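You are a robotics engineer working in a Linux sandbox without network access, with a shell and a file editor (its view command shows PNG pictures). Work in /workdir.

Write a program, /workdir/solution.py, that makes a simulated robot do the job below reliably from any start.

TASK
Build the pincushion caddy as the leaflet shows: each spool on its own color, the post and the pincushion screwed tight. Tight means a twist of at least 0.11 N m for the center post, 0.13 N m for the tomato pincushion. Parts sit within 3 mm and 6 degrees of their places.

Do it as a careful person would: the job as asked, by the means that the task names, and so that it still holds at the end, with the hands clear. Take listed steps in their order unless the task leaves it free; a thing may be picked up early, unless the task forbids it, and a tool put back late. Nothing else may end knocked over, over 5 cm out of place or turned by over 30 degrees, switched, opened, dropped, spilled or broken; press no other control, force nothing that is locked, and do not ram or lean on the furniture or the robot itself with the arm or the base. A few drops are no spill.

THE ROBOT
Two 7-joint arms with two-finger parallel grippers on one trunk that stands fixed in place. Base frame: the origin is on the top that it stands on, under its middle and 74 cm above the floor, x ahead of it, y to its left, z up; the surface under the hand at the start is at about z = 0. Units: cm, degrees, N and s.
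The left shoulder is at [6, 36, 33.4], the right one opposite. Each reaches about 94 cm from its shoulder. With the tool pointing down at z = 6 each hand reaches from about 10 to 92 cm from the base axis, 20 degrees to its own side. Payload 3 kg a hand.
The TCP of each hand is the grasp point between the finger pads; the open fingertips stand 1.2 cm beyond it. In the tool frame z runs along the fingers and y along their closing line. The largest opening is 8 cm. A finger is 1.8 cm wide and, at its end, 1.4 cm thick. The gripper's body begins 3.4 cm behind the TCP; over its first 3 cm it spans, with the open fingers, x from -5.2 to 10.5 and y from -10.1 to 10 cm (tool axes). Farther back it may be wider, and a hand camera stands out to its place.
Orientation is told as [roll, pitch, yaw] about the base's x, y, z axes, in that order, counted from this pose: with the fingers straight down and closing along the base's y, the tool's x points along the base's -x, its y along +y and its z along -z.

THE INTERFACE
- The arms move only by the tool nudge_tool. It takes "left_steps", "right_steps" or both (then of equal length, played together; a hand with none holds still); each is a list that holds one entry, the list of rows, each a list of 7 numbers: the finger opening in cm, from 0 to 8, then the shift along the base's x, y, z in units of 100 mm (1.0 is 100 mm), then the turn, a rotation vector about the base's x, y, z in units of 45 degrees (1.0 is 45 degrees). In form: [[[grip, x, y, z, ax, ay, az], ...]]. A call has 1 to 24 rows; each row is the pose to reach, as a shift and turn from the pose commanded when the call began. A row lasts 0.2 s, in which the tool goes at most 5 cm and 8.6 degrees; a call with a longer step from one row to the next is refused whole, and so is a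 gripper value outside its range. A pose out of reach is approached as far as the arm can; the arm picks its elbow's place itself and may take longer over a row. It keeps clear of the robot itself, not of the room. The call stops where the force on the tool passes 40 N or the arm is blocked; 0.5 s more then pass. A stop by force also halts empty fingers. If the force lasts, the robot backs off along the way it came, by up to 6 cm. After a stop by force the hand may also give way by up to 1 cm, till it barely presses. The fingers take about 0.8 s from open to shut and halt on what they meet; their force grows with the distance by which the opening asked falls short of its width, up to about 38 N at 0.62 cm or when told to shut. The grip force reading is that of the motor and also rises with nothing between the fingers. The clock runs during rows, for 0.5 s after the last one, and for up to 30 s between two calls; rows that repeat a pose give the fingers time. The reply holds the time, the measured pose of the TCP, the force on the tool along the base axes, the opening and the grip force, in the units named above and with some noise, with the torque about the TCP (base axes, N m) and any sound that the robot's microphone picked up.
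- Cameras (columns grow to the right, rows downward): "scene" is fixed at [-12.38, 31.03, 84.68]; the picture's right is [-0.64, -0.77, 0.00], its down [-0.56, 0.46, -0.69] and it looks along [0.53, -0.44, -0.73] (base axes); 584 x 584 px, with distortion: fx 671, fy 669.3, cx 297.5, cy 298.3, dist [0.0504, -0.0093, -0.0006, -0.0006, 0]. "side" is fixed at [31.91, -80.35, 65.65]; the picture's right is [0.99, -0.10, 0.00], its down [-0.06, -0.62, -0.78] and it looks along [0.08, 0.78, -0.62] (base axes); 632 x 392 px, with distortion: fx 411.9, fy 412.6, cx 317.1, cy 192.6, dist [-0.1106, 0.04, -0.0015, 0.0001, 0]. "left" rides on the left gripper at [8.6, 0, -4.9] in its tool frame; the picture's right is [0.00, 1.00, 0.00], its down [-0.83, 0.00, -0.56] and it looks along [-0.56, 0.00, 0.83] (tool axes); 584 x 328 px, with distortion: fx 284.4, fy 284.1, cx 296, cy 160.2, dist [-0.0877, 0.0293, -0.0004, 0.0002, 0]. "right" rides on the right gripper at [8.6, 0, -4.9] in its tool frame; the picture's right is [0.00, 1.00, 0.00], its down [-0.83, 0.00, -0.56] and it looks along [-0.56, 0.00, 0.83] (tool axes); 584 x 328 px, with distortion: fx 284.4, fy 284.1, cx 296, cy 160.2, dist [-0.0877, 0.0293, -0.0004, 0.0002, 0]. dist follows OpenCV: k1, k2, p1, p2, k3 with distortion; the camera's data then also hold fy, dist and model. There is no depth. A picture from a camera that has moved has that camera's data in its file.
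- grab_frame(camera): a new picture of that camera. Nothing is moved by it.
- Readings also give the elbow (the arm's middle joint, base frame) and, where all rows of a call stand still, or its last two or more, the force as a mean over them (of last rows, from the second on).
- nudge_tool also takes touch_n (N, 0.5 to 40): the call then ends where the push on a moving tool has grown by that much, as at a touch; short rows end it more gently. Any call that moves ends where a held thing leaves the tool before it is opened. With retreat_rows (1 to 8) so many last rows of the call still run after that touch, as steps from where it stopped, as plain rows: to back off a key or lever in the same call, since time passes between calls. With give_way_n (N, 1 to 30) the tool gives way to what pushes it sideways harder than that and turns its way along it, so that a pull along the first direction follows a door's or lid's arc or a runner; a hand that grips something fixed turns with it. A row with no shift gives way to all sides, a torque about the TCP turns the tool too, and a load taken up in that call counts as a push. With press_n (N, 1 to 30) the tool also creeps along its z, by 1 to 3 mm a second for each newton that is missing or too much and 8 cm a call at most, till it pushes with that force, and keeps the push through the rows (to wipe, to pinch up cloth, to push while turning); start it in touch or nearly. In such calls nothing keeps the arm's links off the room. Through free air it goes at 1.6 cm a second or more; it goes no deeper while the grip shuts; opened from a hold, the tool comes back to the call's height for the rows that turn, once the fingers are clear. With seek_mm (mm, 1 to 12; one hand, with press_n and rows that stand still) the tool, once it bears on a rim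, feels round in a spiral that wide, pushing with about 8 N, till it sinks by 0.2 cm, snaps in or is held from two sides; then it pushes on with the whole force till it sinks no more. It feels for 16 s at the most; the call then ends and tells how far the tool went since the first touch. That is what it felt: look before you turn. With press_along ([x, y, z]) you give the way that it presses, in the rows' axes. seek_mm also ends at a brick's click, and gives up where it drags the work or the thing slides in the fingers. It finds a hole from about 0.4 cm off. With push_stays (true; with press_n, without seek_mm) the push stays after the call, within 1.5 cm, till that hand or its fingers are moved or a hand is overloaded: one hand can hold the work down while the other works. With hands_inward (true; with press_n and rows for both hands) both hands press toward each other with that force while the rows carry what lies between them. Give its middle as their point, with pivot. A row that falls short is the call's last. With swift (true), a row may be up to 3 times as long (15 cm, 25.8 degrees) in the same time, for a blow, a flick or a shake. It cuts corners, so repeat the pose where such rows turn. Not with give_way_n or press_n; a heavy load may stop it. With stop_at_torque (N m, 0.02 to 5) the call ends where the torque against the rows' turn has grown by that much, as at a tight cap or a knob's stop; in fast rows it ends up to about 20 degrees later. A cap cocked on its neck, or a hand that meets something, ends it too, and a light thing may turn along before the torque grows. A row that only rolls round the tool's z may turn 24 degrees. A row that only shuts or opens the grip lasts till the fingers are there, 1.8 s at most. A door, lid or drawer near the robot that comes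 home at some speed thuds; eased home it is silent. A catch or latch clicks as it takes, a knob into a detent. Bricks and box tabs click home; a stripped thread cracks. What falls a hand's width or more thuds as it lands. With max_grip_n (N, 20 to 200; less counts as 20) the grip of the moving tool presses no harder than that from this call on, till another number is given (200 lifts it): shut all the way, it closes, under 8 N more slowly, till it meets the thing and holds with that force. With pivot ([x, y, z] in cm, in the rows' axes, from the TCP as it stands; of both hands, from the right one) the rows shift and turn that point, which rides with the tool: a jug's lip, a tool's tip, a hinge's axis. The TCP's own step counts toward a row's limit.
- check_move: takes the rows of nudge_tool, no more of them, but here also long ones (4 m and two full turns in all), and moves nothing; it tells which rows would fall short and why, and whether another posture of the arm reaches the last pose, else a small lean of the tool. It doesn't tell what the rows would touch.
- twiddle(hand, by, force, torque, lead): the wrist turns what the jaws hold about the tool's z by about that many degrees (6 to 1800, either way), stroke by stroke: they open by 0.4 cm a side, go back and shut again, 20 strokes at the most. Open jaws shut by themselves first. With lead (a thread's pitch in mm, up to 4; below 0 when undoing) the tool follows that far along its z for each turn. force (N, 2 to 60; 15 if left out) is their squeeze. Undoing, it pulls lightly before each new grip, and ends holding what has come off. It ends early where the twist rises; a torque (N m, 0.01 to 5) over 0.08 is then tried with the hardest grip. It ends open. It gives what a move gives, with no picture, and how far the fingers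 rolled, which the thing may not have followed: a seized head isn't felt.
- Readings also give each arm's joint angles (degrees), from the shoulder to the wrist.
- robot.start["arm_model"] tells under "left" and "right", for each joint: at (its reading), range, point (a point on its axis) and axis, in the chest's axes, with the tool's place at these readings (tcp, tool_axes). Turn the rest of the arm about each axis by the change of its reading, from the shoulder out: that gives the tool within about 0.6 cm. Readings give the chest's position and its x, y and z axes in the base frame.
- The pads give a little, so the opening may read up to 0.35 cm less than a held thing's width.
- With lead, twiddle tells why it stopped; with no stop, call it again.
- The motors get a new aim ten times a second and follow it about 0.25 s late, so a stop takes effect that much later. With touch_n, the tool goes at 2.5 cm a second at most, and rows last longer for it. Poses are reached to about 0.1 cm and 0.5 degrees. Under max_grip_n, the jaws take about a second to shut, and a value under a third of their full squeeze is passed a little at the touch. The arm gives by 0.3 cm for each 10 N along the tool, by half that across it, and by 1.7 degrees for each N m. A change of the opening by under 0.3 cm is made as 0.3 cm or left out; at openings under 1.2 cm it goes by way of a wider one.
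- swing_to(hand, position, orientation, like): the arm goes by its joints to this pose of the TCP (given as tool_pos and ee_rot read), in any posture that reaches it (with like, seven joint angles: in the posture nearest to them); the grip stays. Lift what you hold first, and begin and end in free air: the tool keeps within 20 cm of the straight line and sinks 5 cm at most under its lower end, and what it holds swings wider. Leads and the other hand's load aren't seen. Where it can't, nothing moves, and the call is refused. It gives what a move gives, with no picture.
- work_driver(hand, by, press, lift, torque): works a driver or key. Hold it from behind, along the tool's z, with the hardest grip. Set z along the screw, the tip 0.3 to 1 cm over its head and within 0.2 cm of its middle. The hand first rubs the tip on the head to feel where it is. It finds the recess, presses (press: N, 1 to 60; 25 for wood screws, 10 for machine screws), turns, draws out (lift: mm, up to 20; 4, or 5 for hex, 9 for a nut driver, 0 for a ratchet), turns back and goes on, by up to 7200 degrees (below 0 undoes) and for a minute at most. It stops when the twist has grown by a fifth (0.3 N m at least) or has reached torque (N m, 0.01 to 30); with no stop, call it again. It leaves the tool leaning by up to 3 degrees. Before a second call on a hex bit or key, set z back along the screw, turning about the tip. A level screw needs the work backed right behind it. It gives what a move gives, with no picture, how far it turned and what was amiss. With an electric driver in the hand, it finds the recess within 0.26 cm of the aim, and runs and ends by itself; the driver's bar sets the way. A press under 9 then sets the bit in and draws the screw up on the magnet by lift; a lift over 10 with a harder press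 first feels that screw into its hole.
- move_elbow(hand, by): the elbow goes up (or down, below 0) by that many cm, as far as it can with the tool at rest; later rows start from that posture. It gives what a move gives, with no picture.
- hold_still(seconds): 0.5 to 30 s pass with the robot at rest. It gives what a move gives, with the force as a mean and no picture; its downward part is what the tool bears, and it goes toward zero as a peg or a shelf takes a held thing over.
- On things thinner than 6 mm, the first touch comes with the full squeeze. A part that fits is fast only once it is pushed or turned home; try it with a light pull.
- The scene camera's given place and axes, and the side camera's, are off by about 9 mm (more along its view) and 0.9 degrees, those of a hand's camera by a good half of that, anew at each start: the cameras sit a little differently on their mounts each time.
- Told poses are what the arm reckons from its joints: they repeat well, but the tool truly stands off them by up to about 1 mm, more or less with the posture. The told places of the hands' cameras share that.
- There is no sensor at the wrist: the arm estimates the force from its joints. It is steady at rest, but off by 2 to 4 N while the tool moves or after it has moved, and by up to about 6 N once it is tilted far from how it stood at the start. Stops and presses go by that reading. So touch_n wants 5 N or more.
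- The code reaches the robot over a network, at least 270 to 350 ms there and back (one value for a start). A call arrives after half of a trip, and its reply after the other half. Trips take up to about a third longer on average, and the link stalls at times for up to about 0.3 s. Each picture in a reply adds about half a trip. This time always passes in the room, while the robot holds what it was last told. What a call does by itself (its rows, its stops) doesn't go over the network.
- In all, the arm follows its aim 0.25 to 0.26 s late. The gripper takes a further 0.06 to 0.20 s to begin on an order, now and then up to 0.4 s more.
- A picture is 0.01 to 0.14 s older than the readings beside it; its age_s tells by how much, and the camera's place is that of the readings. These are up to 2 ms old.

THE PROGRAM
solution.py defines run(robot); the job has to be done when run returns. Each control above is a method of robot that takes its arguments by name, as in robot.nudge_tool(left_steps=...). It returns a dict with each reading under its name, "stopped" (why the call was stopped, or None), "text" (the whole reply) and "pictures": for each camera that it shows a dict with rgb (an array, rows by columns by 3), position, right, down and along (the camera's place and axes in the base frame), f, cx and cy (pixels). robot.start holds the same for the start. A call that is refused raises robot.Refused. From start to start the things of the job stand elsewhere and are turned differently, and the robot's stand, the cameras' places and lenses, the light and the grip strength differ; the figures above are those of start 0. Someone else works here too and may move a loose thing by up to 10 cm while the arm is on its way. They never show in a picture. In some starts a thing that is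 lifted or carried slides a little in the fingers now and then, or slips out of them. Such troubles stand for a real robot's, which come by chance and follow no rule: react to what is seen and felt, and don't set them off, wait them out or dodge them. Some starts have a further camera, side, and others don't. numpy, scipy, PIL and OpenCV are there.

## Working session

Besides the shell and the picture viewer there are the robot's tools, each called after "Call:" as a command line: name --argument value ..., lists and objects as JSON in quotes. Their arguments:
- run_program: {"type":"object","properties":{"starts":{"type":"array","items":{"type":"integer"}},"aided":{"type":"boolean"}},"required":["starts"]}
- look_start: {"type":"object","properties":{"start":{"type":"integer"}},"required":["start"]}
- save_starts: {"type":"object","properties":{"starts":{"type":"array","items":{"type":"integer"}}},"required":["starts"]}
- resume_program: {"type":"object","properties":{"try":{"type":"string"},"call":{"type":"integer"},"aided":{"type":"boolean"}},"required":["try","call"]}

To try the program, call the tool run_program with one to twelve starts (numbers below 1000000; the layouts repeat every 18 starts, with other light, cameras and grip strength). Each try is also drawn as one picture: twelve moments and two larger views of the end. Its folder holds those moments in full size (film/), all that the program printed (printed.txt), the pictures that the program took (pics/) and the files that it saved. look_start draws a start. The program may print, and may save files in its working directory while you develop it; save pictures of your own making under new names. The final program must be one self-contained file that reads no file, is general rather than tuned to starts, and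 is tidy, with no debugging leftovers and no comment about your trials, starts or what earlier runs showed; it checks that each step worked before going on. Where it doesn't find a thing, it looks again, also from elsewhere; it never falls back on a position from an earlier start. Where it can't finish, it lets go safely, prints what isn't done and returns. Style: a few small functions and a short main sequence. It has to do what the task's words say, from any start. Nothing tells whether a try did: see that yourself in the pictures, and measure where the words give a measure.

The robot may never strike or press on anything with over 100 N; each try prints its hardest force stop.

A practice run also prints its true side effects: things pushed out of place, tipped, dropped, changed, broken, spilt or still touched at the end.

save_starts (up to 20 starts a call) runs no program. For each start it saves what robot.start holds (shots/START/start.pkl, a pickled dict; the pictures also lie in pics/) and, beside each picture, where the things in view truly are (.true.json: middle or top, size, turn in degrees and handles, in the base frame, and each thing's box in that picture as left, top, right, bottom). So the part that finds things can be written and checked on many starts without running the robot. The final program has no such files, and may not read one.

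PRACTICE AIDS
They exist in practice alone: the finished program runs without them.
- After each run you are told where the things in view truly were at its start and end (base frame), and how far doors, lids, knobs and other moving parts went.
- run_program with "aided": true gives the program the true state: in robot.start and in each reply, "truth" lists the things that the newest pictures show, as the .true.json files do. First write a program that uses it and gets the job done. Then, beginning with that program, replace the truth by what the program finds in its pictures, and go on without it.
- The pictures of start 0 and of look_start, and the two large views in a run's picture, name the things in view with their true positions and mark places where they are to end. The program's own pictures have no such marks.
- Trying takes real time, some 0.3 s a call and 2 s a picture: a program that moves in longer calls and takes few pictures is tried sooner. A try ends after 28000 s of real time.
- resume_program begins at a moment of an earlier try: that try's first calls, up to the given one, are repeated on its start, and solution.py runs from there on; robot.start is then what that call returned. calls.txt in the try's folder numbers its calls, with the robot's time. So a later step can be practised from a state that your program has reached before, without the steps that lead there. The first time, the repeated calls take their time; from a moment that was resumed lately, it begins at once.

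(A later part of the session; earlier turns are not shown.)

Call:
run_program --starts '[184,186,188,189,194,197]'

```text
start 184: the program ran to its end; ended at 1299 s after 545 calls; force stops 0; side effects: none; picture: runs/051_start184/film.png
truly, at the start (base frame, cm): silk spool middle [43.8, 21.9, 3.2], turned -12.0 degrees; silk spool middle [21.9, 8.9, 3.2], turned -171.0 degrees; silk spool middle [16.0, 27.3, 1.4], turned -97.0 degrees; silk spool middle [25.2, 17.9, 3.2], turned -125.0 degrees; petal plate middle [37.2, -24.3, 2.5], turned -89.0 degrees; center post middle [38.7, -33.4, 4.2], turned -53.0 degrees; tomato pincushion middle [22.1, -27.7, 3.1], turned -32.0 degrees; caddy leaflet middle [58.3, 5.4, 13.3], turned -94.0 degrees; caddy parts board middle [32.3, -24.9, 1.1], turned -89.0 degrees; caddy spool board middle [32.0, 15.5, 0.5], turned -90.0 degrees
truly, at the end (base frame, cm): silk spool middle [29.1, -6.8, 3.8], turned -128.0 degrees; silk spool middle [35.0, -1.2, 3.8], turned 169.0 degrees; silk spool middle [34.9, -6.9, 3.8], turned -51.0 degrees; silk spool middle [29.2, -1.1, 3.8], turned -44.0 degrees; petal plate middle [31.9, -4.1, 6.6], turned -91.0 degrees; center post middle [32.0, -4.0, 4.9], turned -46.0 degrees; tomato pincushion middle [32.0, -4.0, 8.9], turned -98.0 degrees
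The center post is tight at 0.23 N m.
Setback: the blue spool isn't where it was.
The pincushion is tight at 0.33 N m.
The caddy is built.

start 186: the program ran to its end; ended at 1784 s after 802 calls; force stops 0; side effects: none; picture: runs/051_start186/film.png
truly, at the start (base frame, cm): silk spool middle [38.1, 31.9, 3.2], turned -136.0 degrees; silk spool middle [36.6, 13.1, 1.7], turned 178.0 degrees; silk spool middle [17.4, 24.0, 3.2], turned -144.0 degrees; silk spool middle [20.3, 38.4, 1.4], turned 4.0 degrees; petal plate middle [32.0, -13.0, 2.5], turned -90.0 degrees; center post middle [35.2, -4.4, 4.2], turned 104.0 degrees; tomato pincushion middle [12.8, -5.7, 2.3], turned -101.0 degrees; caddy leaflet middle [54.3, 9.4, 13.3], turned -84.0 degrees; caddy spool board middle [27.1, 25.8, 0.5], turned -90.0 degrees; caddy base middle [27.0, 6.0, 3.8], turned -90.0 degrees; caddy cutting mat middle [27.0, 6.0, 0.2], turned -90.0 degrees; caddy parts board middle [27.0, -13.5, 1.1], turned -90.0 degrees
truly, at the end (base frame, cm): silk spool middle [24.1, 3.2, 3.8], turned -136.0 degrees; silk spool middle [29.9, 8.7, 3.8], turned -50.0 degrees; silk spool middle [29.8, 3.2, 3.8], turned -62.0 degrees; silk spool middle [24.2, 8.9, 3.8], turned -15.0 degrees; petal plate middle [27.1, 6.0, 6.6], turned -91.0 degrees; center post middle [27.0, 6.0, 4.9], turned 79.0 degrees; tomato pincushion middle [27.0, 6.0, 8.9], turned -127.0 degrees
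The center post is tight at 0.19 N m.
Setback: the left arm was stopped: stopped (left hand): the held thing left the tool; the commanded pose is now the measured one.
The pincushion is tight at 0.44 N m.
The caddy is built.

start 188: the program ran to its end; ended at 1389 s after 665 calls; force stops 0; side effects: none; picture: runs/051_start188/film.png
truly, at the start (base frame, cm): silk spool middle [43.9, 12.9, 1.7], turned -179.0 degrees; silk spool middle [35.6, 38.0, 1.4], turned -173.0 degrees; silk spool middle [23.8, 20.6, 3.2], turned -64.0 degrees; silk spool middle [40.5, 22.5, 3.2], turned -77.0 degrees; petal plate middle [37.0, -15.7, 2.5], turned -94.0 degrees; center post middle [30.1, -23.5, 4.2], turned -46.0 degrees; tomato pincushion middle [21.6, -20.2, 3.1], turned 95.0 degrees; caddy leaflet middle [61.3, 8.1, 13.3], turned -88.0 degrees; caddy parts board middle [32.0, -15.8, 1.1], turned -94.0 degrees; caddy spool board middle [32.0, 25.5, 0.5], turned -90.0 degrees; caddy base middle [32.0, 6.0, 3.8], turned -90.0 degrees; caddy cutting mat middle [32.0, 6.0, 0.2], turned -90.0 degrees
truly, at the end (base frame, cm): silk spool middle [29.1, 3.2, 3.8], turned -38.0 degrees; silk spool middle [35.0, 8.8, 3.8], turned -142.0 degrees; silk spool middle [34.8, 3.1, 3.8], turned -3.0 degrees; silk spool middle [29.3, 8.9, 3.8], turned -91.0 degrees; petal plate middle [32.0, 6.0, 6.6], turned -92.0 degrees; center post middle [32.0, 6.0, 4.9], turned -16.0 degrees; tomato pincushion middle [32.1, 6.0, 8.9], turned -165.0 degrees
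The center post is tight at 0.23 N m.
The pincushion is tight at 0.36 N m.
The caddy is built.

start 189: the program ran to its end; ended at 1174 s after 513 calls; force stops 0; side effects: none; picture: runs/051_start189/film.png
truly, at the start (base frame, cm): silk spool middle [32.5, 20.2, 3.2], turned 16.0 degrees; silk spool middle [24.1, 22.3, 3.2], turned -119.0 degrees; silk spool middle [25.9, 7.1, 3.2], turned -161.0 degrees; silk spool middle [39.3, 18.8, 3.2], turned 44.0 degrees; petal plate middle [37.4, -23.1, 2.5], turned -90.0 degrees; center post middle [21.7, -15.4, 4.2], turned -101.0 degrees; tomato pincushion middle [21.7, -23.6, 3.1], turned 145.0 degrees; caddy leaflet middle [59.4, -5.1, 13.3], turned -87.0 degrees; caddy parts board middle [32.4, -23.6, 1.1], turned -90.0 degrees; caddy spool board middle [32.1, 16.2, 0.5], turned -92.0 degrees; caddy base middle [32.0, -4.0, 3.8], turned -90.0 degrees; notebook middle [58.5, -73.0, 0.7], turned -96.0 degrees; caddy cutting mat middle [32.0, -4.0, 0.2], turned -90.0 degrees
truly, at the end (base frame, cm): silk spool middle [29.1, -6.7, 3.8], turned -90.0 degrees; silk spool middle [34.8, -1.2, 3.8], turned 136.0 degrees; silk spool middle [34.8, -6.8, 3.8], turned -126.0 degrees; silk spool middle [29.2, -1.0, 3.8], turned 135.0 degrees; petal plate middle [32.0, -4.0, 6.6], turned -1.0 degrees; center post middle [32.0, -4.0, 4.9], turned -47.0 degrees; tomato pincushion middle [32.0, -4.0, 8.9], turned 161.0 degrees
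The center post is tight at 0.18 N m.
Setback: the pincushion isn't where it was.
The pincushion is tight at 0.27 N m.
The caddy is built.

start 194: the program ran to its end; ended at 1677 s after 748 calls; force stops 0; side effects: none; picture: runs/051_start194/film.png
truly, at the start (base frame, cm): silk spool middle [41.8, 38.2, 1.4], turned 178.0 degrees; silk spool middle [31.0, 38.6, 1.4], turned -11.0 degrees; silk spool middle [41.6, 21.3, 3.2], turned -45.0 degrees; silk spool middle [22.9, 21.4, 3.2], turned 14.0 degrees; petal plate middle [37.0, -13.0, 2.5], turned -90.0 degrees; center post middle [39.4, 0.1, 1.4], turned -1.0 degrees; tomato pincushion middle [16.7, -19.4, 2.3], turned 84.0 degrees; caddy leaflet middle [58.3, 1.1, 13.3], turned -87.0 degrees; caddy spool board middle [32.0, 25.5, 0.5], turned -90.0 degrees; caddy parts board middle [32.0, -13.5, 1.1], turned -90.0 degrees; caddy base middle [32.0, 6.0, 3.8], turned -90.0 degrees; caddy cutting mat middle [32.0, 6.0, 0.2], turned -90.0 degrees
truly, at the end (base frame, cm): silk spool middle [29.2, 3.2, 3.8], turned 45.0 degrees; silk spool middle [34.9, 8.9, 3.8], turned 149.0 degrees; silk spool middle [34.8, 3.1, 3.8], turned -80.0 degrees; silk spool middle [29.2, 8.8, 3.8], turned 127.0 degrees; petal plate middle [32.0, 6.0, 6.6], turned -92.0 degrees; center post middle [32.0, 6.0, 4.9], turned 158.0 degrees; tomato pincushion middle [32.0, 6.0, 8.9], turned -49.0 degrees
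The center post is tight at 0.22 N m.
The pincushion is tight at 0.24 N m.
The caddy is built.

start 197: the program ran to its end; ended at 2174 s after 937 calls; force stops 0; side effects: none; picture: runs/051_start197/film.png
truly, at the start (base frame, cm): silk spool middle [24.8, 17.3, 3.2], turned -169.0 degrees; silk spool middle [31.0, 27.5, 3.2], turned -16.0 degrees; silk spool middle [42.8, 34.3, 3.2], turned -141.0 degrees; silk spool middle [16.2, 28.4, 1.4], turned 97.0 degrees; petal plate middle [37.0, -13.0, 2.5], turned -90.0 degrees; center post middle [40.2, -6.5, 4.2], turned -92.0 degrees; tomato pincushion middle [27.7, -22.5, 3.1], turned 32.0 degrees; caddy leaflet middle [60.0, 4.7, 13.3], turned -94.0 degrees; caddy spool board middle [32.0, 25.5, 0.5], turned -90.0 degrees; caddy base middle [32.0, 6.0, 3.8], turned -90.0 degrees; caddy cutting mat middle [32.0, 6.0, 0.2], turned -90.0 degrees
truly, at the end (base frame, cm): silk spool middle [29.2, 3.1, 3.8], turned -44.0 degrees; silk spool middle [34.9, 8.7, 3.8], turned 4.0 degrees; silk spool middle [34.8, 3.1, 3.8], turned 157.0 degrees; silk spool middle [29.2, 8.9, 3.8], turned -160.0 degrees; petal plate middle [32.0, 6.0, 6.6], turned -91.0 degrees; center post middle [32.0, 6.0, 4.9], turned -123.0 degrees; tomato pincushion middle [32.0, 6.0, 8.9], turned 21.0 degrees
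The center post is tight at 0.26 N m.
Setback: the pink spool slipped out.
Setback: the left arm was stopped: stopped (left hand): the held thing left the tool; the commanded pose is now the measured one.
Setback: the pink spool slipped out.
Setback: the pink spool slipped out.
Setback: the pink spool slipped out.
Setback: the blue spool slipped out.
Setback: the left arm was stopped: stopped (left hand): the held thing left the tool; the commanded pose is now the measured one.
Setback: the pincushion doesn't go on.
The pincushion is tight at 0.36 N m.
The caddy is built.
```

```bash
cd /workdir; cat dev/ends.py; python3 dev/ends.py 051_start184,32,-4 051_start186,27,6 051_start188,32,6 051_start189,32,-4 051_start194,32,6 051_start197,32,6; for s in 184 186 188 189 194 197; do echo == $s; cat runs/051_start$s/printed.txt; ls runs/051_start$s; done
```

```text
"""the program's own pictures of the bare base and of the end, with the pins numbered"""
import sys, glob, json, numpy as np, cv2
from PIL import Image, ImageDraw
def proj(c,p):
    p=np.array(p,float)-c['position']; z=p@c['along']
    return c['cx']+c['f']*(p@c['right'])/z, c['cy']+c['f']*(p@c['down'])/z, z
def tile(f,x,y,z,tag):
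    c=json.load(open(f[:-4]+'.json')); u,v,d=proj(c,(x,y,z)); h=c['f']*7.5/d
    im=Image.open(f).convert('RGB').crop([int(t) for t in (u-h,v-h,u+h,v+h)]).resize((260,260),Image.LANCZOS)
    dr=ImageDraw.Draw(im); dr.text((3,3),tag,fill=(255,255,0))
    for k,(a,b) in enumerate(((1,1),(-1,1),(-1,-1),(1,-1))):
        p=proj(c,(x+a*4.6,y+b*4.6,1.7)); q=((p[0]-u+h)*130/h,(p[1]-v+h)*130/h)
        dr.text(q,str(k+1),fill=(255,255,255),font_size=20,anchor='mm',stroke_width=2,stroke_fill=(0,0,0))
    return np.array(im)
rows=[]
for a in sys.argv[1:]:
    r,x,y=a.split(','); x,y=float(x),float(y)
    fs=[f for f in sorted(glob.glob(f'/workdir/runs/{r}/pics/*.png'),key=lambda f:int(f.split('/')[-1].split('_')[0])) if 'left' in f[-10:] or 'right' in f[-10:]]
    def good(f):
        c=json.load(open(f[:-4]+'.json')); u,v,d=proj(c,(x,y,3)); return 120<u<460 and 40<v<290 and 0<d<32
    g=[f for f in fs if good(f)]
    rows.append(np.hstack([tile(f,x,y,3,r[4:]+' '+f.split('/')[-1][:-4]) for f in (g[1],g[-9],g[-8],g[-7],g[-5],g[-1])]))
Image.fromarray(np.vstack(rows)).save('/workdir/view/a.png')
== 184
The center post is tight at 0.23 N m.
Setback: the blue spool isn't where it was.
The pincushion is tight at 0.33 N m.
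The caddy is built.
calls.txt
film
film.png
pics
printed.txt
solution.py
== 186
The center post is tight at 0.19 N m.
Setback: the left arm was stopped: stopped (left hand): the held thing left the tool; the commanded pose is now the measured one.
The pincushion is tight at 0.44 N m.
The caddy is built.
calls.txt
film
film.png
pics
printed.txt
solution.py
== 188
The center post is tight at 0.23 N m.
The pincushion is tight at 0.36 N m.
The caddy is built.
calls.txt
film
film.png
pics
printed.txt
solution.py
== 189
The center post is tight at 0.18 N m.
Setback: the pincushion isn't where it was.
The pincushion is tight at 0.27 N m.
The caddy is built.
calls.txt
film
film.png
pics
printed.txt
solution.py
== 194
The center post is tight at 0.22 N m.
The pincushion is tight at 0.24 N m.
The caddy is built.
calls.txt
film
film.png
pics
printed.txt
solution.py
== 197
The center post is tight at 0.26 N m.
Setback: the pink spool slipped out.
Setback: the left arm was stopped: stopped (left hand): the held thing left the tool; the commanded pose is now the measured one.
Setback: the pink spool slipped out.
Setback: the pink spool slipped out.
Setback: the pink spool slipped out.
Setback: the blue spool slipped out.
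Setback: the left arm was stopped: stopped (left hand): the held thing left the tool; the commanded pose is now the measured one.
Setback: the pincushion doesn't go on.
The pincushion is tight at 0.36 N m.
The caddy is built.
calls.txt
film
film.png
pics
printed.txt
solution.py
```

View /workdir/view/a.png

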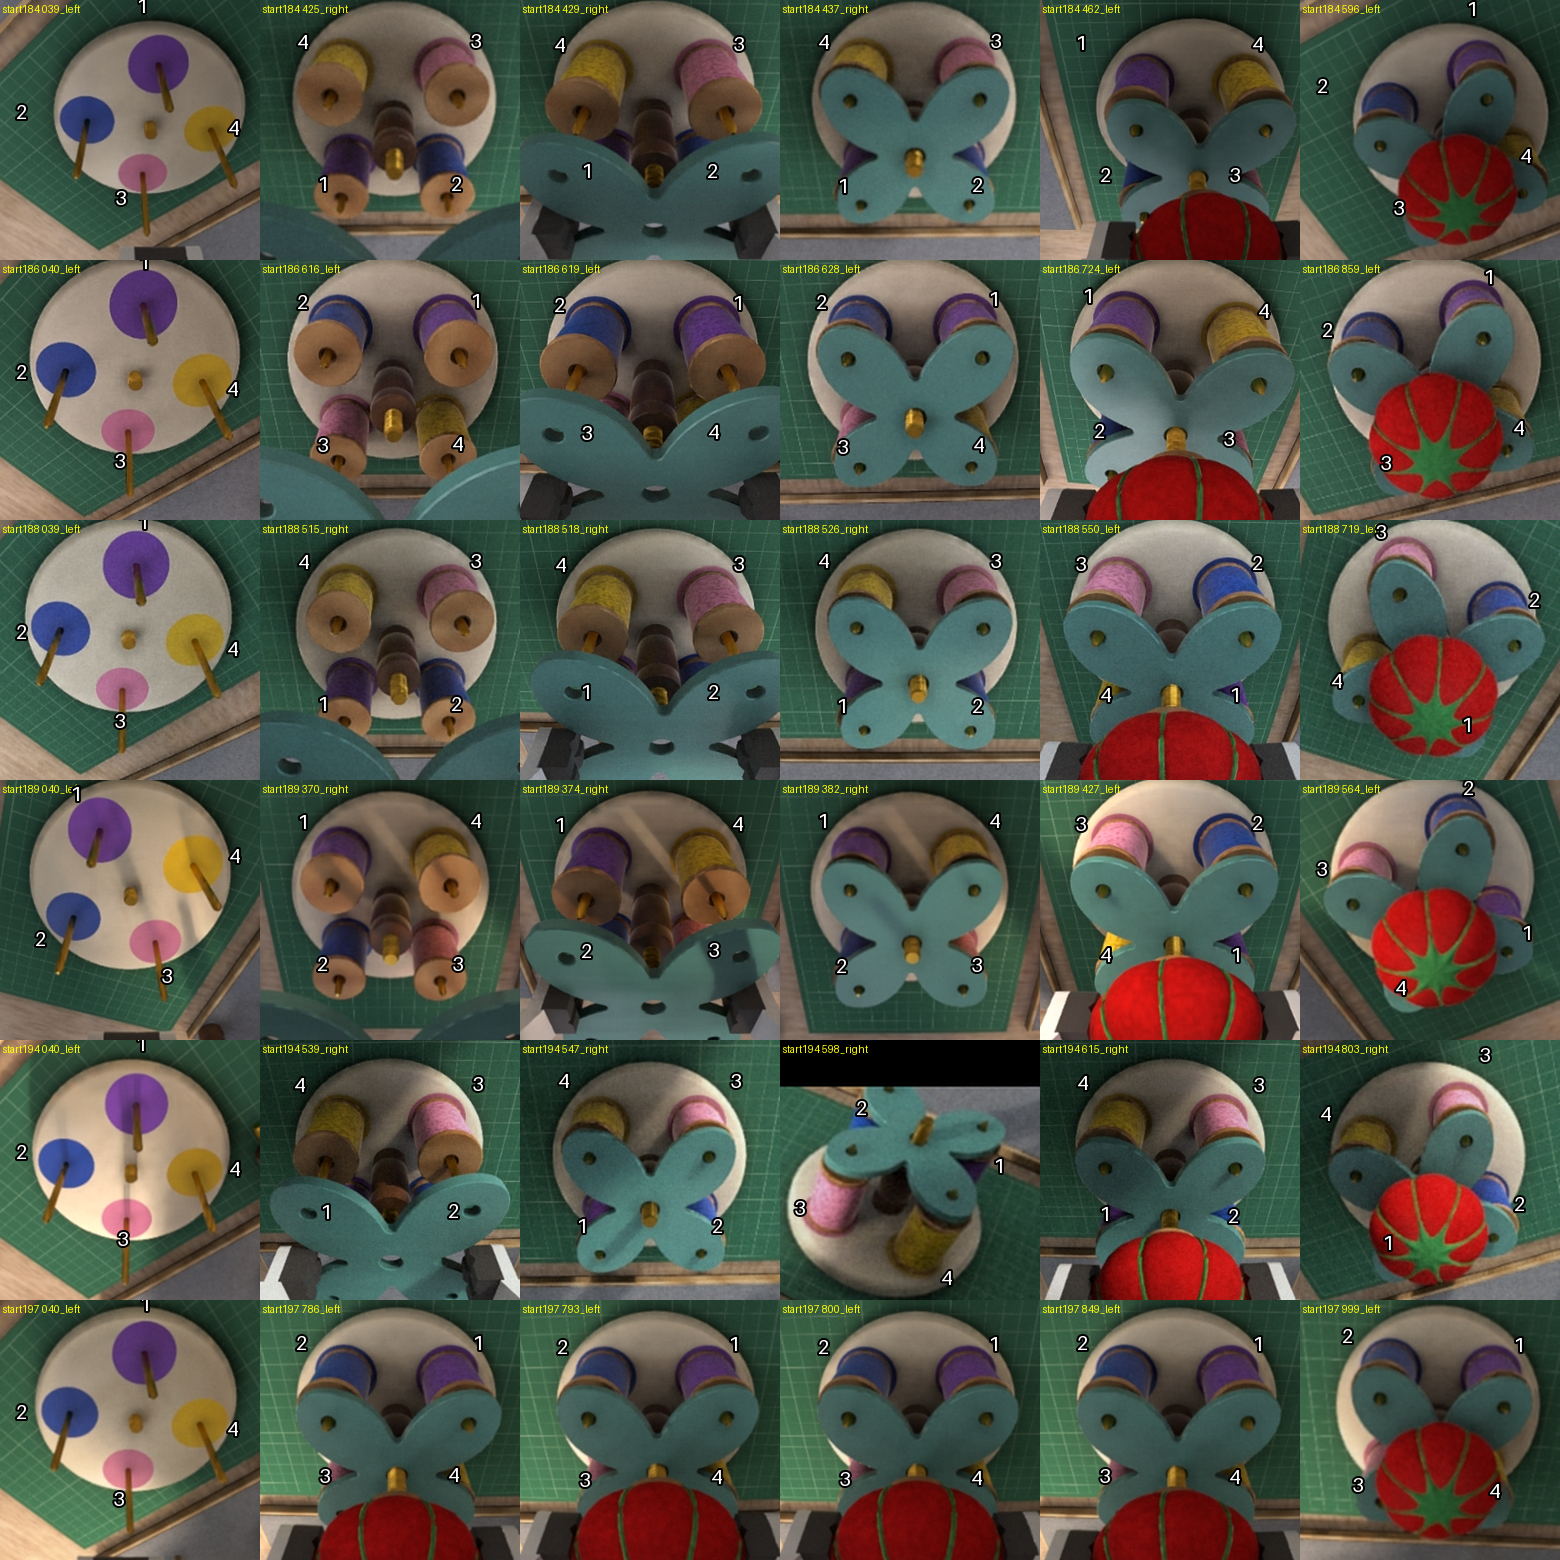

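View /workdir/runs/051_start197/film.png

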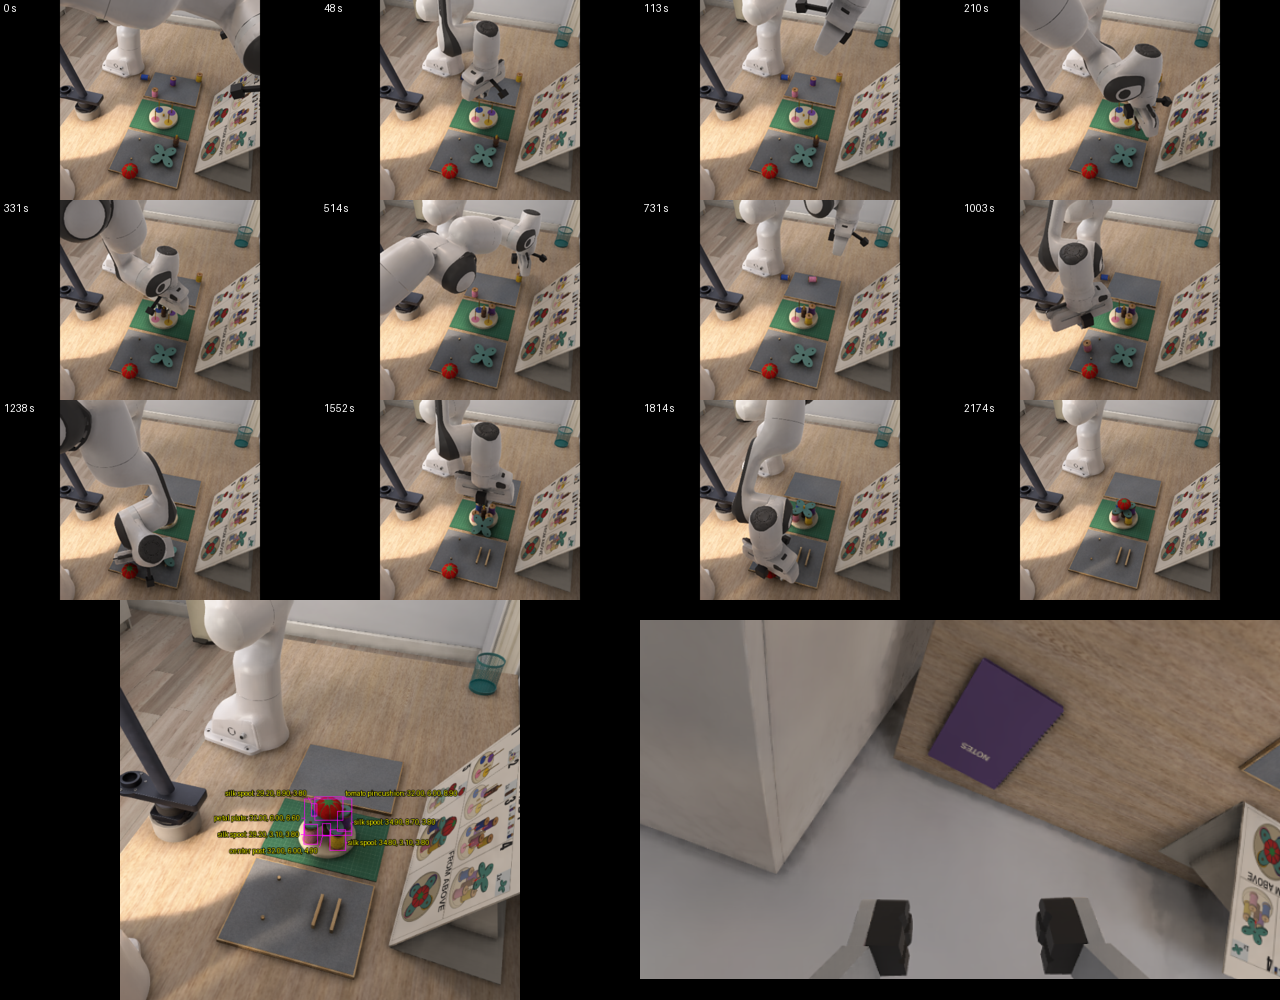

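```bash
cd /workdir; cat runs/05[01]_start*/printed.txt | grep -v "is tight" | sed 's/the [a-z]* spool/a spool/' | sort | uniq -c | sort -rn; echo; for f in runs/05[01]_start*; do echo "$f slips: $(grep -cE 'slipped|left the tool|dropped' $f/printed.txt) same file: $(cmp -s $f/solution.py solution.py && echo yes || echo no)"; done; echo; grep -h "is tight" runs/05[01]_start*/printed.txt | sort | sed -n '1p;12p;13p;24p'; echo; grep -nE "open\(|imwrite|\.save\(|pickle|truth|np\.load|import |#|TODO|debug" solution.py | head -60; echo; grep -n "doesn't go on" solution.py; sed -n '740,830p' runs/051_start197/calls.txt | cut -c1-170
```

```text
     15 Setback: a spool slipped out.
     12 The caddy is built.
      5 Setback: the left arm was stopped: stopped (left hand): the held thing left the tool; the commanded pose is now the measured one.
      3 Setback: a spool isn't where it was.
      1 Setback: the pincushion isn't where it was.
      1 Setback: the pincushion doesn't go on.
      1 Setback: the hand can't get to a spool.

runs/050_start180 slips: 2 same file: yes
runs/050_start181 slips: 0 same file: yes
runs/050_start182 slips: 0 same file: yes
runs/050_start183 slips: 1 same file: yes
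runs/050_start191 slips: 4 same file: yes
runs/050_start196 slips: 5 same file: yes
runs/051_start184 slips: 0 same file: yes
runs/051_start186 slips: 1 same file: yes
runs/051_start188 slips: 0 same file: yes
runs/051_start189 slips: 0 same file: yes
runs/051_start194 slips: 0 same file: yes
runs/051_start197 slips: 7 same file: yes

The center post is tight at 0.18 N m.
The center post is tight at 0.39 N m.
The pincushion is tight at 0.24 N m.
The pincushion is tight at 0.44 N m.

6:import contextlib
7:import copy
8:import itertools
10:import cv2
11:import numpy as np
12:from numpy.linalg import inv, norm
13:from scipy.ndimage import gaussian_filter
14:from scipy.optimize import linear_sum_assignment
15:from scipy.sparse.csgraph import dijkstra
16:from scipy.spatial.distance import cdist
17:from scipy.spatial.transform import Rotation
30:# ---------------------------------------------------------------- frames (4 x 4, cm and degrees)
77:# ---------------------------------------------------------------- the arms
79:# Spheres (x, y, z, radius) that fill the hand, in the tool frame.
87:# One finger, with y counted from its pad.
89:# The mast between the arms, its foot, and the pillars of the arms with the room that the robot keeps from them.
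297:# ---------------------------------------------------------------- the things
300:# A paint is a streak in log(red / green) and log(blue / green), counted from the cream of the base:
301:# its middle, its half length and its width; then its log(brightness).
526:# ---------------------------------------------------------------- pictures
528:# The outline of a finger as (x, y from its pad, z) in the tool frame.
751:# ---------------------------------------------------------------- knowing where things are
987:# ---------------------------------------------------------------- handling the parts
989:HIGH, LIFT = 16.0, 6.0                  # the height for travel, and the first lift
990:FAR, NEAR = 10.0, 3.5                   # from how far the hand looks at what it is about to grasp
991:ELBOW_ROOM, SHOVE = 17.0, 7.0           # how near a part may be in the hand's way, and how far it is pushed
992:THREAD_PITCH, STOP_TWIST = 0.125, 0.25  # cm a turn, and the N m at which a long stroke ends
993:LIGHT_GRIP, HARD_GRIP = 20, 200         # N
994:TRIES = 18                              # for each step

1165:    raise Setback(f"the {part.name} doesn't go on")
740 1718.7 s hold_still
741 1719.0 s grab_frame
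742 1722.8 s nudge_tool
743 1725.7 s nudge_tool
744 1727.2 s nudge_tool
745 1728.8 s nudge_tool
746 1729.9 s nudge_tool
747 1731.4 s nudge_tool
748 1732.6 s nudge_tool
749 1735.0 s swing_to
750 1740.7 s nudge_tool
751 1746.4 s nudge_tool
752 1749.5 s nudge_tool
753 1750.7 s nudge_tool
754 1752.1 s nudge_tool
755 1753.5 s nudge_tool
756 1755.8 s nudge_tool
757 1760.3 s nudge_tool
758 1764.2 s nudge_tool
759 1766.2 s swing_to
760 1768.2 s swing_to
761 1769.6 s hold_still
762 1769.9 s grab_frame
763 1772.4 s swing_to
764 1773.8 s hold_still
765 1774.1 s grab_frame
766 1776.2 s swing_to
767 1777.5 s hold_still
768 1777.9 s grab_frame
769 1792.8 s nudge_tool
770 1795.0 s swing_to
771 1797.0 s swing_to
772 1798.4 s hold_still
773 1798.7 s grab_frame
774 1805.8 s nudge_tool
775 1807.2 s hold_still
776 1807.5 s grab_frame
777 1813.8 s nudge_tool
778 1816.1 s nudge_tool
779 1817.8 s nudge_tool
780 1819.6 s nudge_tool
781 1821.0 s hold_still
782 1821.4 s grab_frame
783 1826.0 s swing_to
784 1827.4 s hold_still
785 1827.8 s grab_frame
786 1833.1 s nudge_tool
787 1834.5 s hold_still
788 1834.8 s grab_frame
789 1838.4 s nudge_tool
790 1841.7 s nudge_tool
791 1843.2 s nudge_tool
792 1845.5 s nudge_tool
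793 1848.9 s nudge_tool
794 1850.2 s hold_still
795 1850.6 s grab_frame
796 1857.2 s nudge_tool
797 1858.5 s swing_to
798 1859.9 s hold_still
799 1860.3 s grab_frame
800 1865.9 s nudge_tool
801 1867.2 s hold_still
802 1867.6 s grab_frame
803 1874.5 s nudge_tool
804 1876.6 s nudge_tool
805 1880.7 s nudge_tool
806 1882.2 s nudge_tool
807 1884.1 s nudge_tool
808 1886.2 s nudge_tool
809 1887.5 s nudge_tool
810 1889.1 s nudge_tool
811 1890.2 s nudge_tool
812 1892.1 s nudge_tool
813 1898.2 s nudge_tool
814 1899.7 s nudge_tool
815 1901.5 s nudge_tool
816 1903.5 s nudge_tool
817 1907.5 s nudge_tool
818 1909.0 s nudge_tool
819 1910.9 s nudge_tool
820 1912.9 s nudge_tool
821 1918.9 s nudge_tool
822 1920.8 s nudge_tool
823 1922.7 s nudge_tool
824 1924.7 s nudge_tool
825 1925.9 s nudge_tool
826 1927.4 s nudge_tool
827 1928.4 s nudge_tool
828 1930.1 s nudge_tool
829 1934.2 s nudge_tool
830 1935.6 s nudge_tool
```

```bash
cd /workdir; sed -n '1090,1354p' solution.py
```

```text
        arm.fingers(opening_for(width))
        raise Setback(f"the fingers missed the {part.name}")


def check_hold(bench, part):
    """Looks how the part sits in the fingers, where it can only slide along the pads; gives the view."""
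    arm, view = bench.arm, bench.look()
    if arm.read("gripper_width") < 1:
        arm.load, part.T = None, None
        raise Setback(f"the {part.name} slipped out")
    between = copy.copy(view)
    between.usable = view.inside
    part.T, closing = arm.tool @ arm.holding, np.abs(arm.holding[1, :3])
    T, _ = bench.fit(part, [between], np.r_[0.52 - 0.5 * closing, 0.005 + 0.2 * closing])
    if T is None:
        raise Setback(f"the {part.name} doesn't sit well in the fingers")
    part.T, arm.holding = T, inv(arm.tool) @ T
    return view


def pick(bench, arm, part, grip, posture):
    """Grasps the part and lifts it to the height for travel."""
    approach(bench, arm, part, grip, posture)
    shut_on(arm, part, grip[0], LIGHT_GRIP)
    arm.holding = inv(grip[1])
    arm.load = (*arm.holding[:3, 3], norm(part.shape.skin[:, :3], axis=1).max())
    for tool in way_in(arm.tool)[::-3]:
        arm.go(tool)


def let_go(arm):
    """Opens the fingers and draws the hand back and up."""
    if arm.grip == 0 and arm.read("gripper_width") > 1:
        arm.fingers(opening_for(arm.read("gripper_width")))
    arm.load = None
    if arm.tool[2, 3] < HIGH - 1:
        for tool in way_in(arm.tool)[1::-1]:
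            arm.go(tool, touch_n=15)


def lower(bench, part, goal, height):
    """Takes the held part down to the height over the goal, or to a touch; gives how far over it it stays."""
    arm = bench.arm
    tool = raised(goal, height) @ inv(arm.holding)
    for _ in range(3):
        if arm.go(tool, 0.12, touch_n=7) < 0.3:
            break
    return arm.tool[2, 3] - tool[2, 3]


def set_down(bench, part, goal):
    arm = bench.arm
    check_hold(bench, part)
    arm.go(raised(goal, 1.0) @ inv(arm.holding), touch_n=10)
    lower(bench, part, goal, -0.15)


def set_on(bench, part, goal):
    """Lines the held part up over its pin or stud and slips it on."""
    arm, on_base = bench.arm, inv(bench.base) @ goal
    for _ in range(3):
        for _ in range(4):
            bench.follow_base([check_hold(bench, part)])
            goal = bench.base @ on_base
            if clearance(hand_spheres(goal @ inv(arm.holding), arm.read("gripper_width")), bench.solids(part)) < 0:
                raise Setback(f"the {part.name} has slid too far in the fingers")
            over = raised(goal, part.entry + 0.7) @ inv(arm.holding)
            off = norm((over - arm.tool)[:3, 3])
            arm.go(over, touch_n=10)
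            if off < 0.25:
                break
        if lower(bench, part, goal, max(part.entry - 0.9, part.rest) - 0.15) < 0.4:
            if part.rest or lower(bench, part, goal, -0.15) < 0.4:
                return
        arm.go(over)
    raise Setback(f"the {part.name} doesn't go on")


def carry(bench, part, option, put):
    """Takes the part to its goal; if it can't be put there, it goes back to where it was."""
    _, arm, grip, start, posture, goal, goal_posture = option
    part.put_at(part.T, start)
    pick(bench, arm, part, grip, posture)
    origin, origin_posture = part.T, arm.joints
    try:
        check_hold(bench, part)
        bench.travel(arm, goal_posture, part)
        put(bench, part, goal)
    except Setback:
        arm.go(lifted(arm.tool))
        if arm.still_holds():
            bench.travel(arm, origin_posture, part)
            for height in (LIFT, 1.0, -0.15):
                lower(bench, part, origin, height)
        raise
    part.T = arm.tool @ arm.holding
    let_go(arm)
    bench.find(part, [bench.look()])


def set_aside(bench, part):
    """Stands the part up on a free spot, or else lays it down anew; tells whether there was a way."""
    option = plan(bench, part, part.grips[:4], free_spots(bench, part, 0))
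    for tilt, spots in itertools.product(part.lying, (handy_spots, free_spots)):
        option = option or plan(bench, part, part.grips, spots(bench, part, tilt))
    if option is not None:
        carry(bench, part, option, set_down)
    return option is not None


def set_home(bench, part):
    """Takes the part from above to its seat; tells whether there was a way."""
    seats = bench.base @ part.seat @ part.turns
    option = plan(bench, part, [grip for grip in part.grips if grip[1][2, 2] < -0.99], seats[seats[:, 2, 2] > 0])
    if option is not None:
        carry(bench, part, option, set_on)
    return option is not None


def shove(bench, part):
    """Pushes the part toward the open with the shut fingers, if there is a way."""
    middle, solids = part.T[:3, 3], bench.solids(part)
    skin = apply(part.T, part.shape.skin[::9, :3]) - middle

    def room(push, lowest):
        swept = np.vstack([middle + skin + k * push for k in (0.5, 0.75, 1)])
        return min(distance(swept, T, half).min() for T, half in solids + STAND if T[2, 3] > lowest)

    pushes = [frame(yaw=yaw)[:3, 0] * SHOVE for yaw in RANDOM.uniform(0, 20) + np.arange(0, 360, 20)]
    pushes = sorted((push for push in pushes if room(push, 0.3) > -0.3), key=lambda push: -room(push, 3))
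    for push, arm in itertools.product(pushes[:14], bench.arms):
        def way(tool):
            return way_in(tool)[:3] + [frame(push) @ tool]

        behind = middle + push / SHOVE * ((skin @ push).min() / SHOVE - 2.2)
        tools = np.array([frame(behind + height * UP, yaw, lean) @ frame(yaw=roll) @ DOWN for height in (0.9, 1.3)
                          for yaw in range(0, 360, 20) for lean in (0, 20, 35, 50) for roll in (0, 180)])
        _, tool, posture = best_of(bench, arm, tools, (0, np.eye(4)), way, solids)
        if tool is not None:
            arm.fingers(0)
            bench.travel(arm, posture)
            return all(arm.go(goal, touch_n=7) < 0.4 for goal in way(tool)[1:])


def advance(bench, part):
    """One move that gets the part onto its seat, or nearer to that; as a last resort it is pushed elsewhere."""
    stuck = bench.setbacks in (TRIES - 9, TRIES - 5) and norm((part.T - bench.base)[:2, 3]) > 9
    if not stuck and set_home(bench, part):
        return
    bench.inspect(part)
    gaps = {other: norm((other.T - part.T)[:3, 3]) for other in bench.parts if not other.done and other.T is not None}
    nearest = [other for other in sorted(gaps, key=gaps.get) if gaps[other] < ELBOW_ROOM]
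    if stuck or not (set_home(bench, part) or any(set_aside(bench, thing) for thing in nearest)):
        shove(bench, part)
        raise Setback(f"there was no way to take hold of the {part.name}")


def stroke(arm, part, angle, **limit):
    """Turns the part to the right and lets go; gives the twist that it took."""
    width = part.grips[0][0]
    shut_on(arm, part, width, HARD_GRIP)
    before = arm.tool
    turns = np.linspace(0, angle, int(angle / 6) + 2)[1:]
    stopped = arm.nudge([(0, 0, -THREAD_PITCH * turn / 360, 0, 0, -turn) for turn in turns], **limit)["stopped"]
    loaded = arm.read("ft_torque")[2]
    arm.fingers(width + 1.1)
    twist = loaded - arm.read("ft_torque")[2]
    back = Rotation.from_matrix((before @ inv(arm.tool))[:3, :3]).as_rotvec(degrees=True)[2]
    arm.nudge([(0, 0, 0, 0, 0, turn) for turn in np.linspace(0, back, int(abs(back) / 20) + 2)[1:]])
    return STOP_TWIST if stopped else twist


def tighten(arm, part):
    """Runs the part down in long strokes and, once it resists, draws it up in short ones. One reading
    can be far off, so it takes several that lie well over the part's twist; gives their mean."""
    firm = []
    for _ in range(50):
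        twists = [stroke(arm, part, 90, stop_at_torque=STOP_TWIST)]
        if twists[0] < 0.5 * part.twist:
            firm = []
            continue
        for _ in range(3):
            twists.append(stroke(arm, part, 8))
            if twists[-1] < 0.5 * part.twist:
                break
            firm, twists = firm + [twist for twist in twists if twist > 1.3 * part.twist], []
            if sum(firm) > 5.5 * part.twist and len(firm) > 1:
                return np.mean(firm)
    raise Setback(f"the {part.name} doesn't get tight")


def screw_down(bench, part):
    """Screws the part tight, and looks that it has come down to its seat."""
    grip = part.grips[0]
    _, start, posture, arm = min(
        [(*best_of(bench, arm, part.T @ part.turns, grip, way_round, bench.solids(part)), arm) for arm in bench.arms],
        key=lambda option: option[0] + (option[3] is not bench.arm))
    if posture is None:
        raise Setback(f"no hand can turn the {part.name}")
    part.put_at(part.T, start)
    approach(bench, arm, part, grip, posture)
    twist = tighten(arm, part)
    let_go(arm)
    bench.find(part, [bench.look()])
    if bench.height_over_seat(part) > 0.25:
        raise Setback(f"the {part.name} isn't screwed home")
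    print(f"The {part.name} is tight at {twist:.2f} N m.")


def install(bench, part):
    """Works at the part until it is seen on its seat, and is tight if it has a thread."""
    if bench.setbacks:
        bench.survey(part)
    for _ in range(9):
        if part.T is None:
            bench.survey(part)
        if bench.height_over_seat(part) < part.rest + 0.3:
            if part.twist:
                screw_down(bench, part)
            part.done = True
            return
        advance(bench, part)
    raise Setback(f"the {part.name} doesn't get to its place")


def persist(bench, step, *arguments):
    """Tries a step until it works, with the hands drawn back after each setback."""
    for bench.setbacks in range(TRIES):
        try:
            return step(bench, *arguments)
        except Setback as setback:
            print(f"Setback: {setback}.")
            withdraw(bench.arm)
    raise Setback("too many setbacks")


def withdraw(arm):
    """Sets down what the hand still holds, right where it is, and draws the hand back."""
    if arm.still_holds():
        arm.go(raised(arm.tool, 1.5 - arm.tool[2, 3]), 0.3, touch_n=7)
    let_go(arm)


def get_ready(bench, arm):
    """Takes the hands up into free air at first, then calibrates the arm's camera and finds all things with it."""
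    if bench.leaflet is None:
        for each in bench.arms:
            each.grip = 0.0
            each.go(raised(each.tool, 42 - each.tool[2, 3]), 3)
            each.go(frame((42 - each.tool[0, 3], 0, 0)) @ each.tool, 3)
    bench.map_out(bench.calibrate(arm))


def run(robot):
    bench = Bench(robot)
    try:
        for arm in bench.arms:
            persist(bench, get_ready, arm)
        for part in bench.parts:
            persist(bench, install, part)
        print("The caddy is built.")
    except Setback as setback:
        print(f"Stopped: {setback}. Not done:", ", ".join(part.name for part in bench.parts if not part.done))
    with contextlib.suppress(Setback):
        bench.arm.swing(PARKED, bench.solids() + OVER_PARTS)
```

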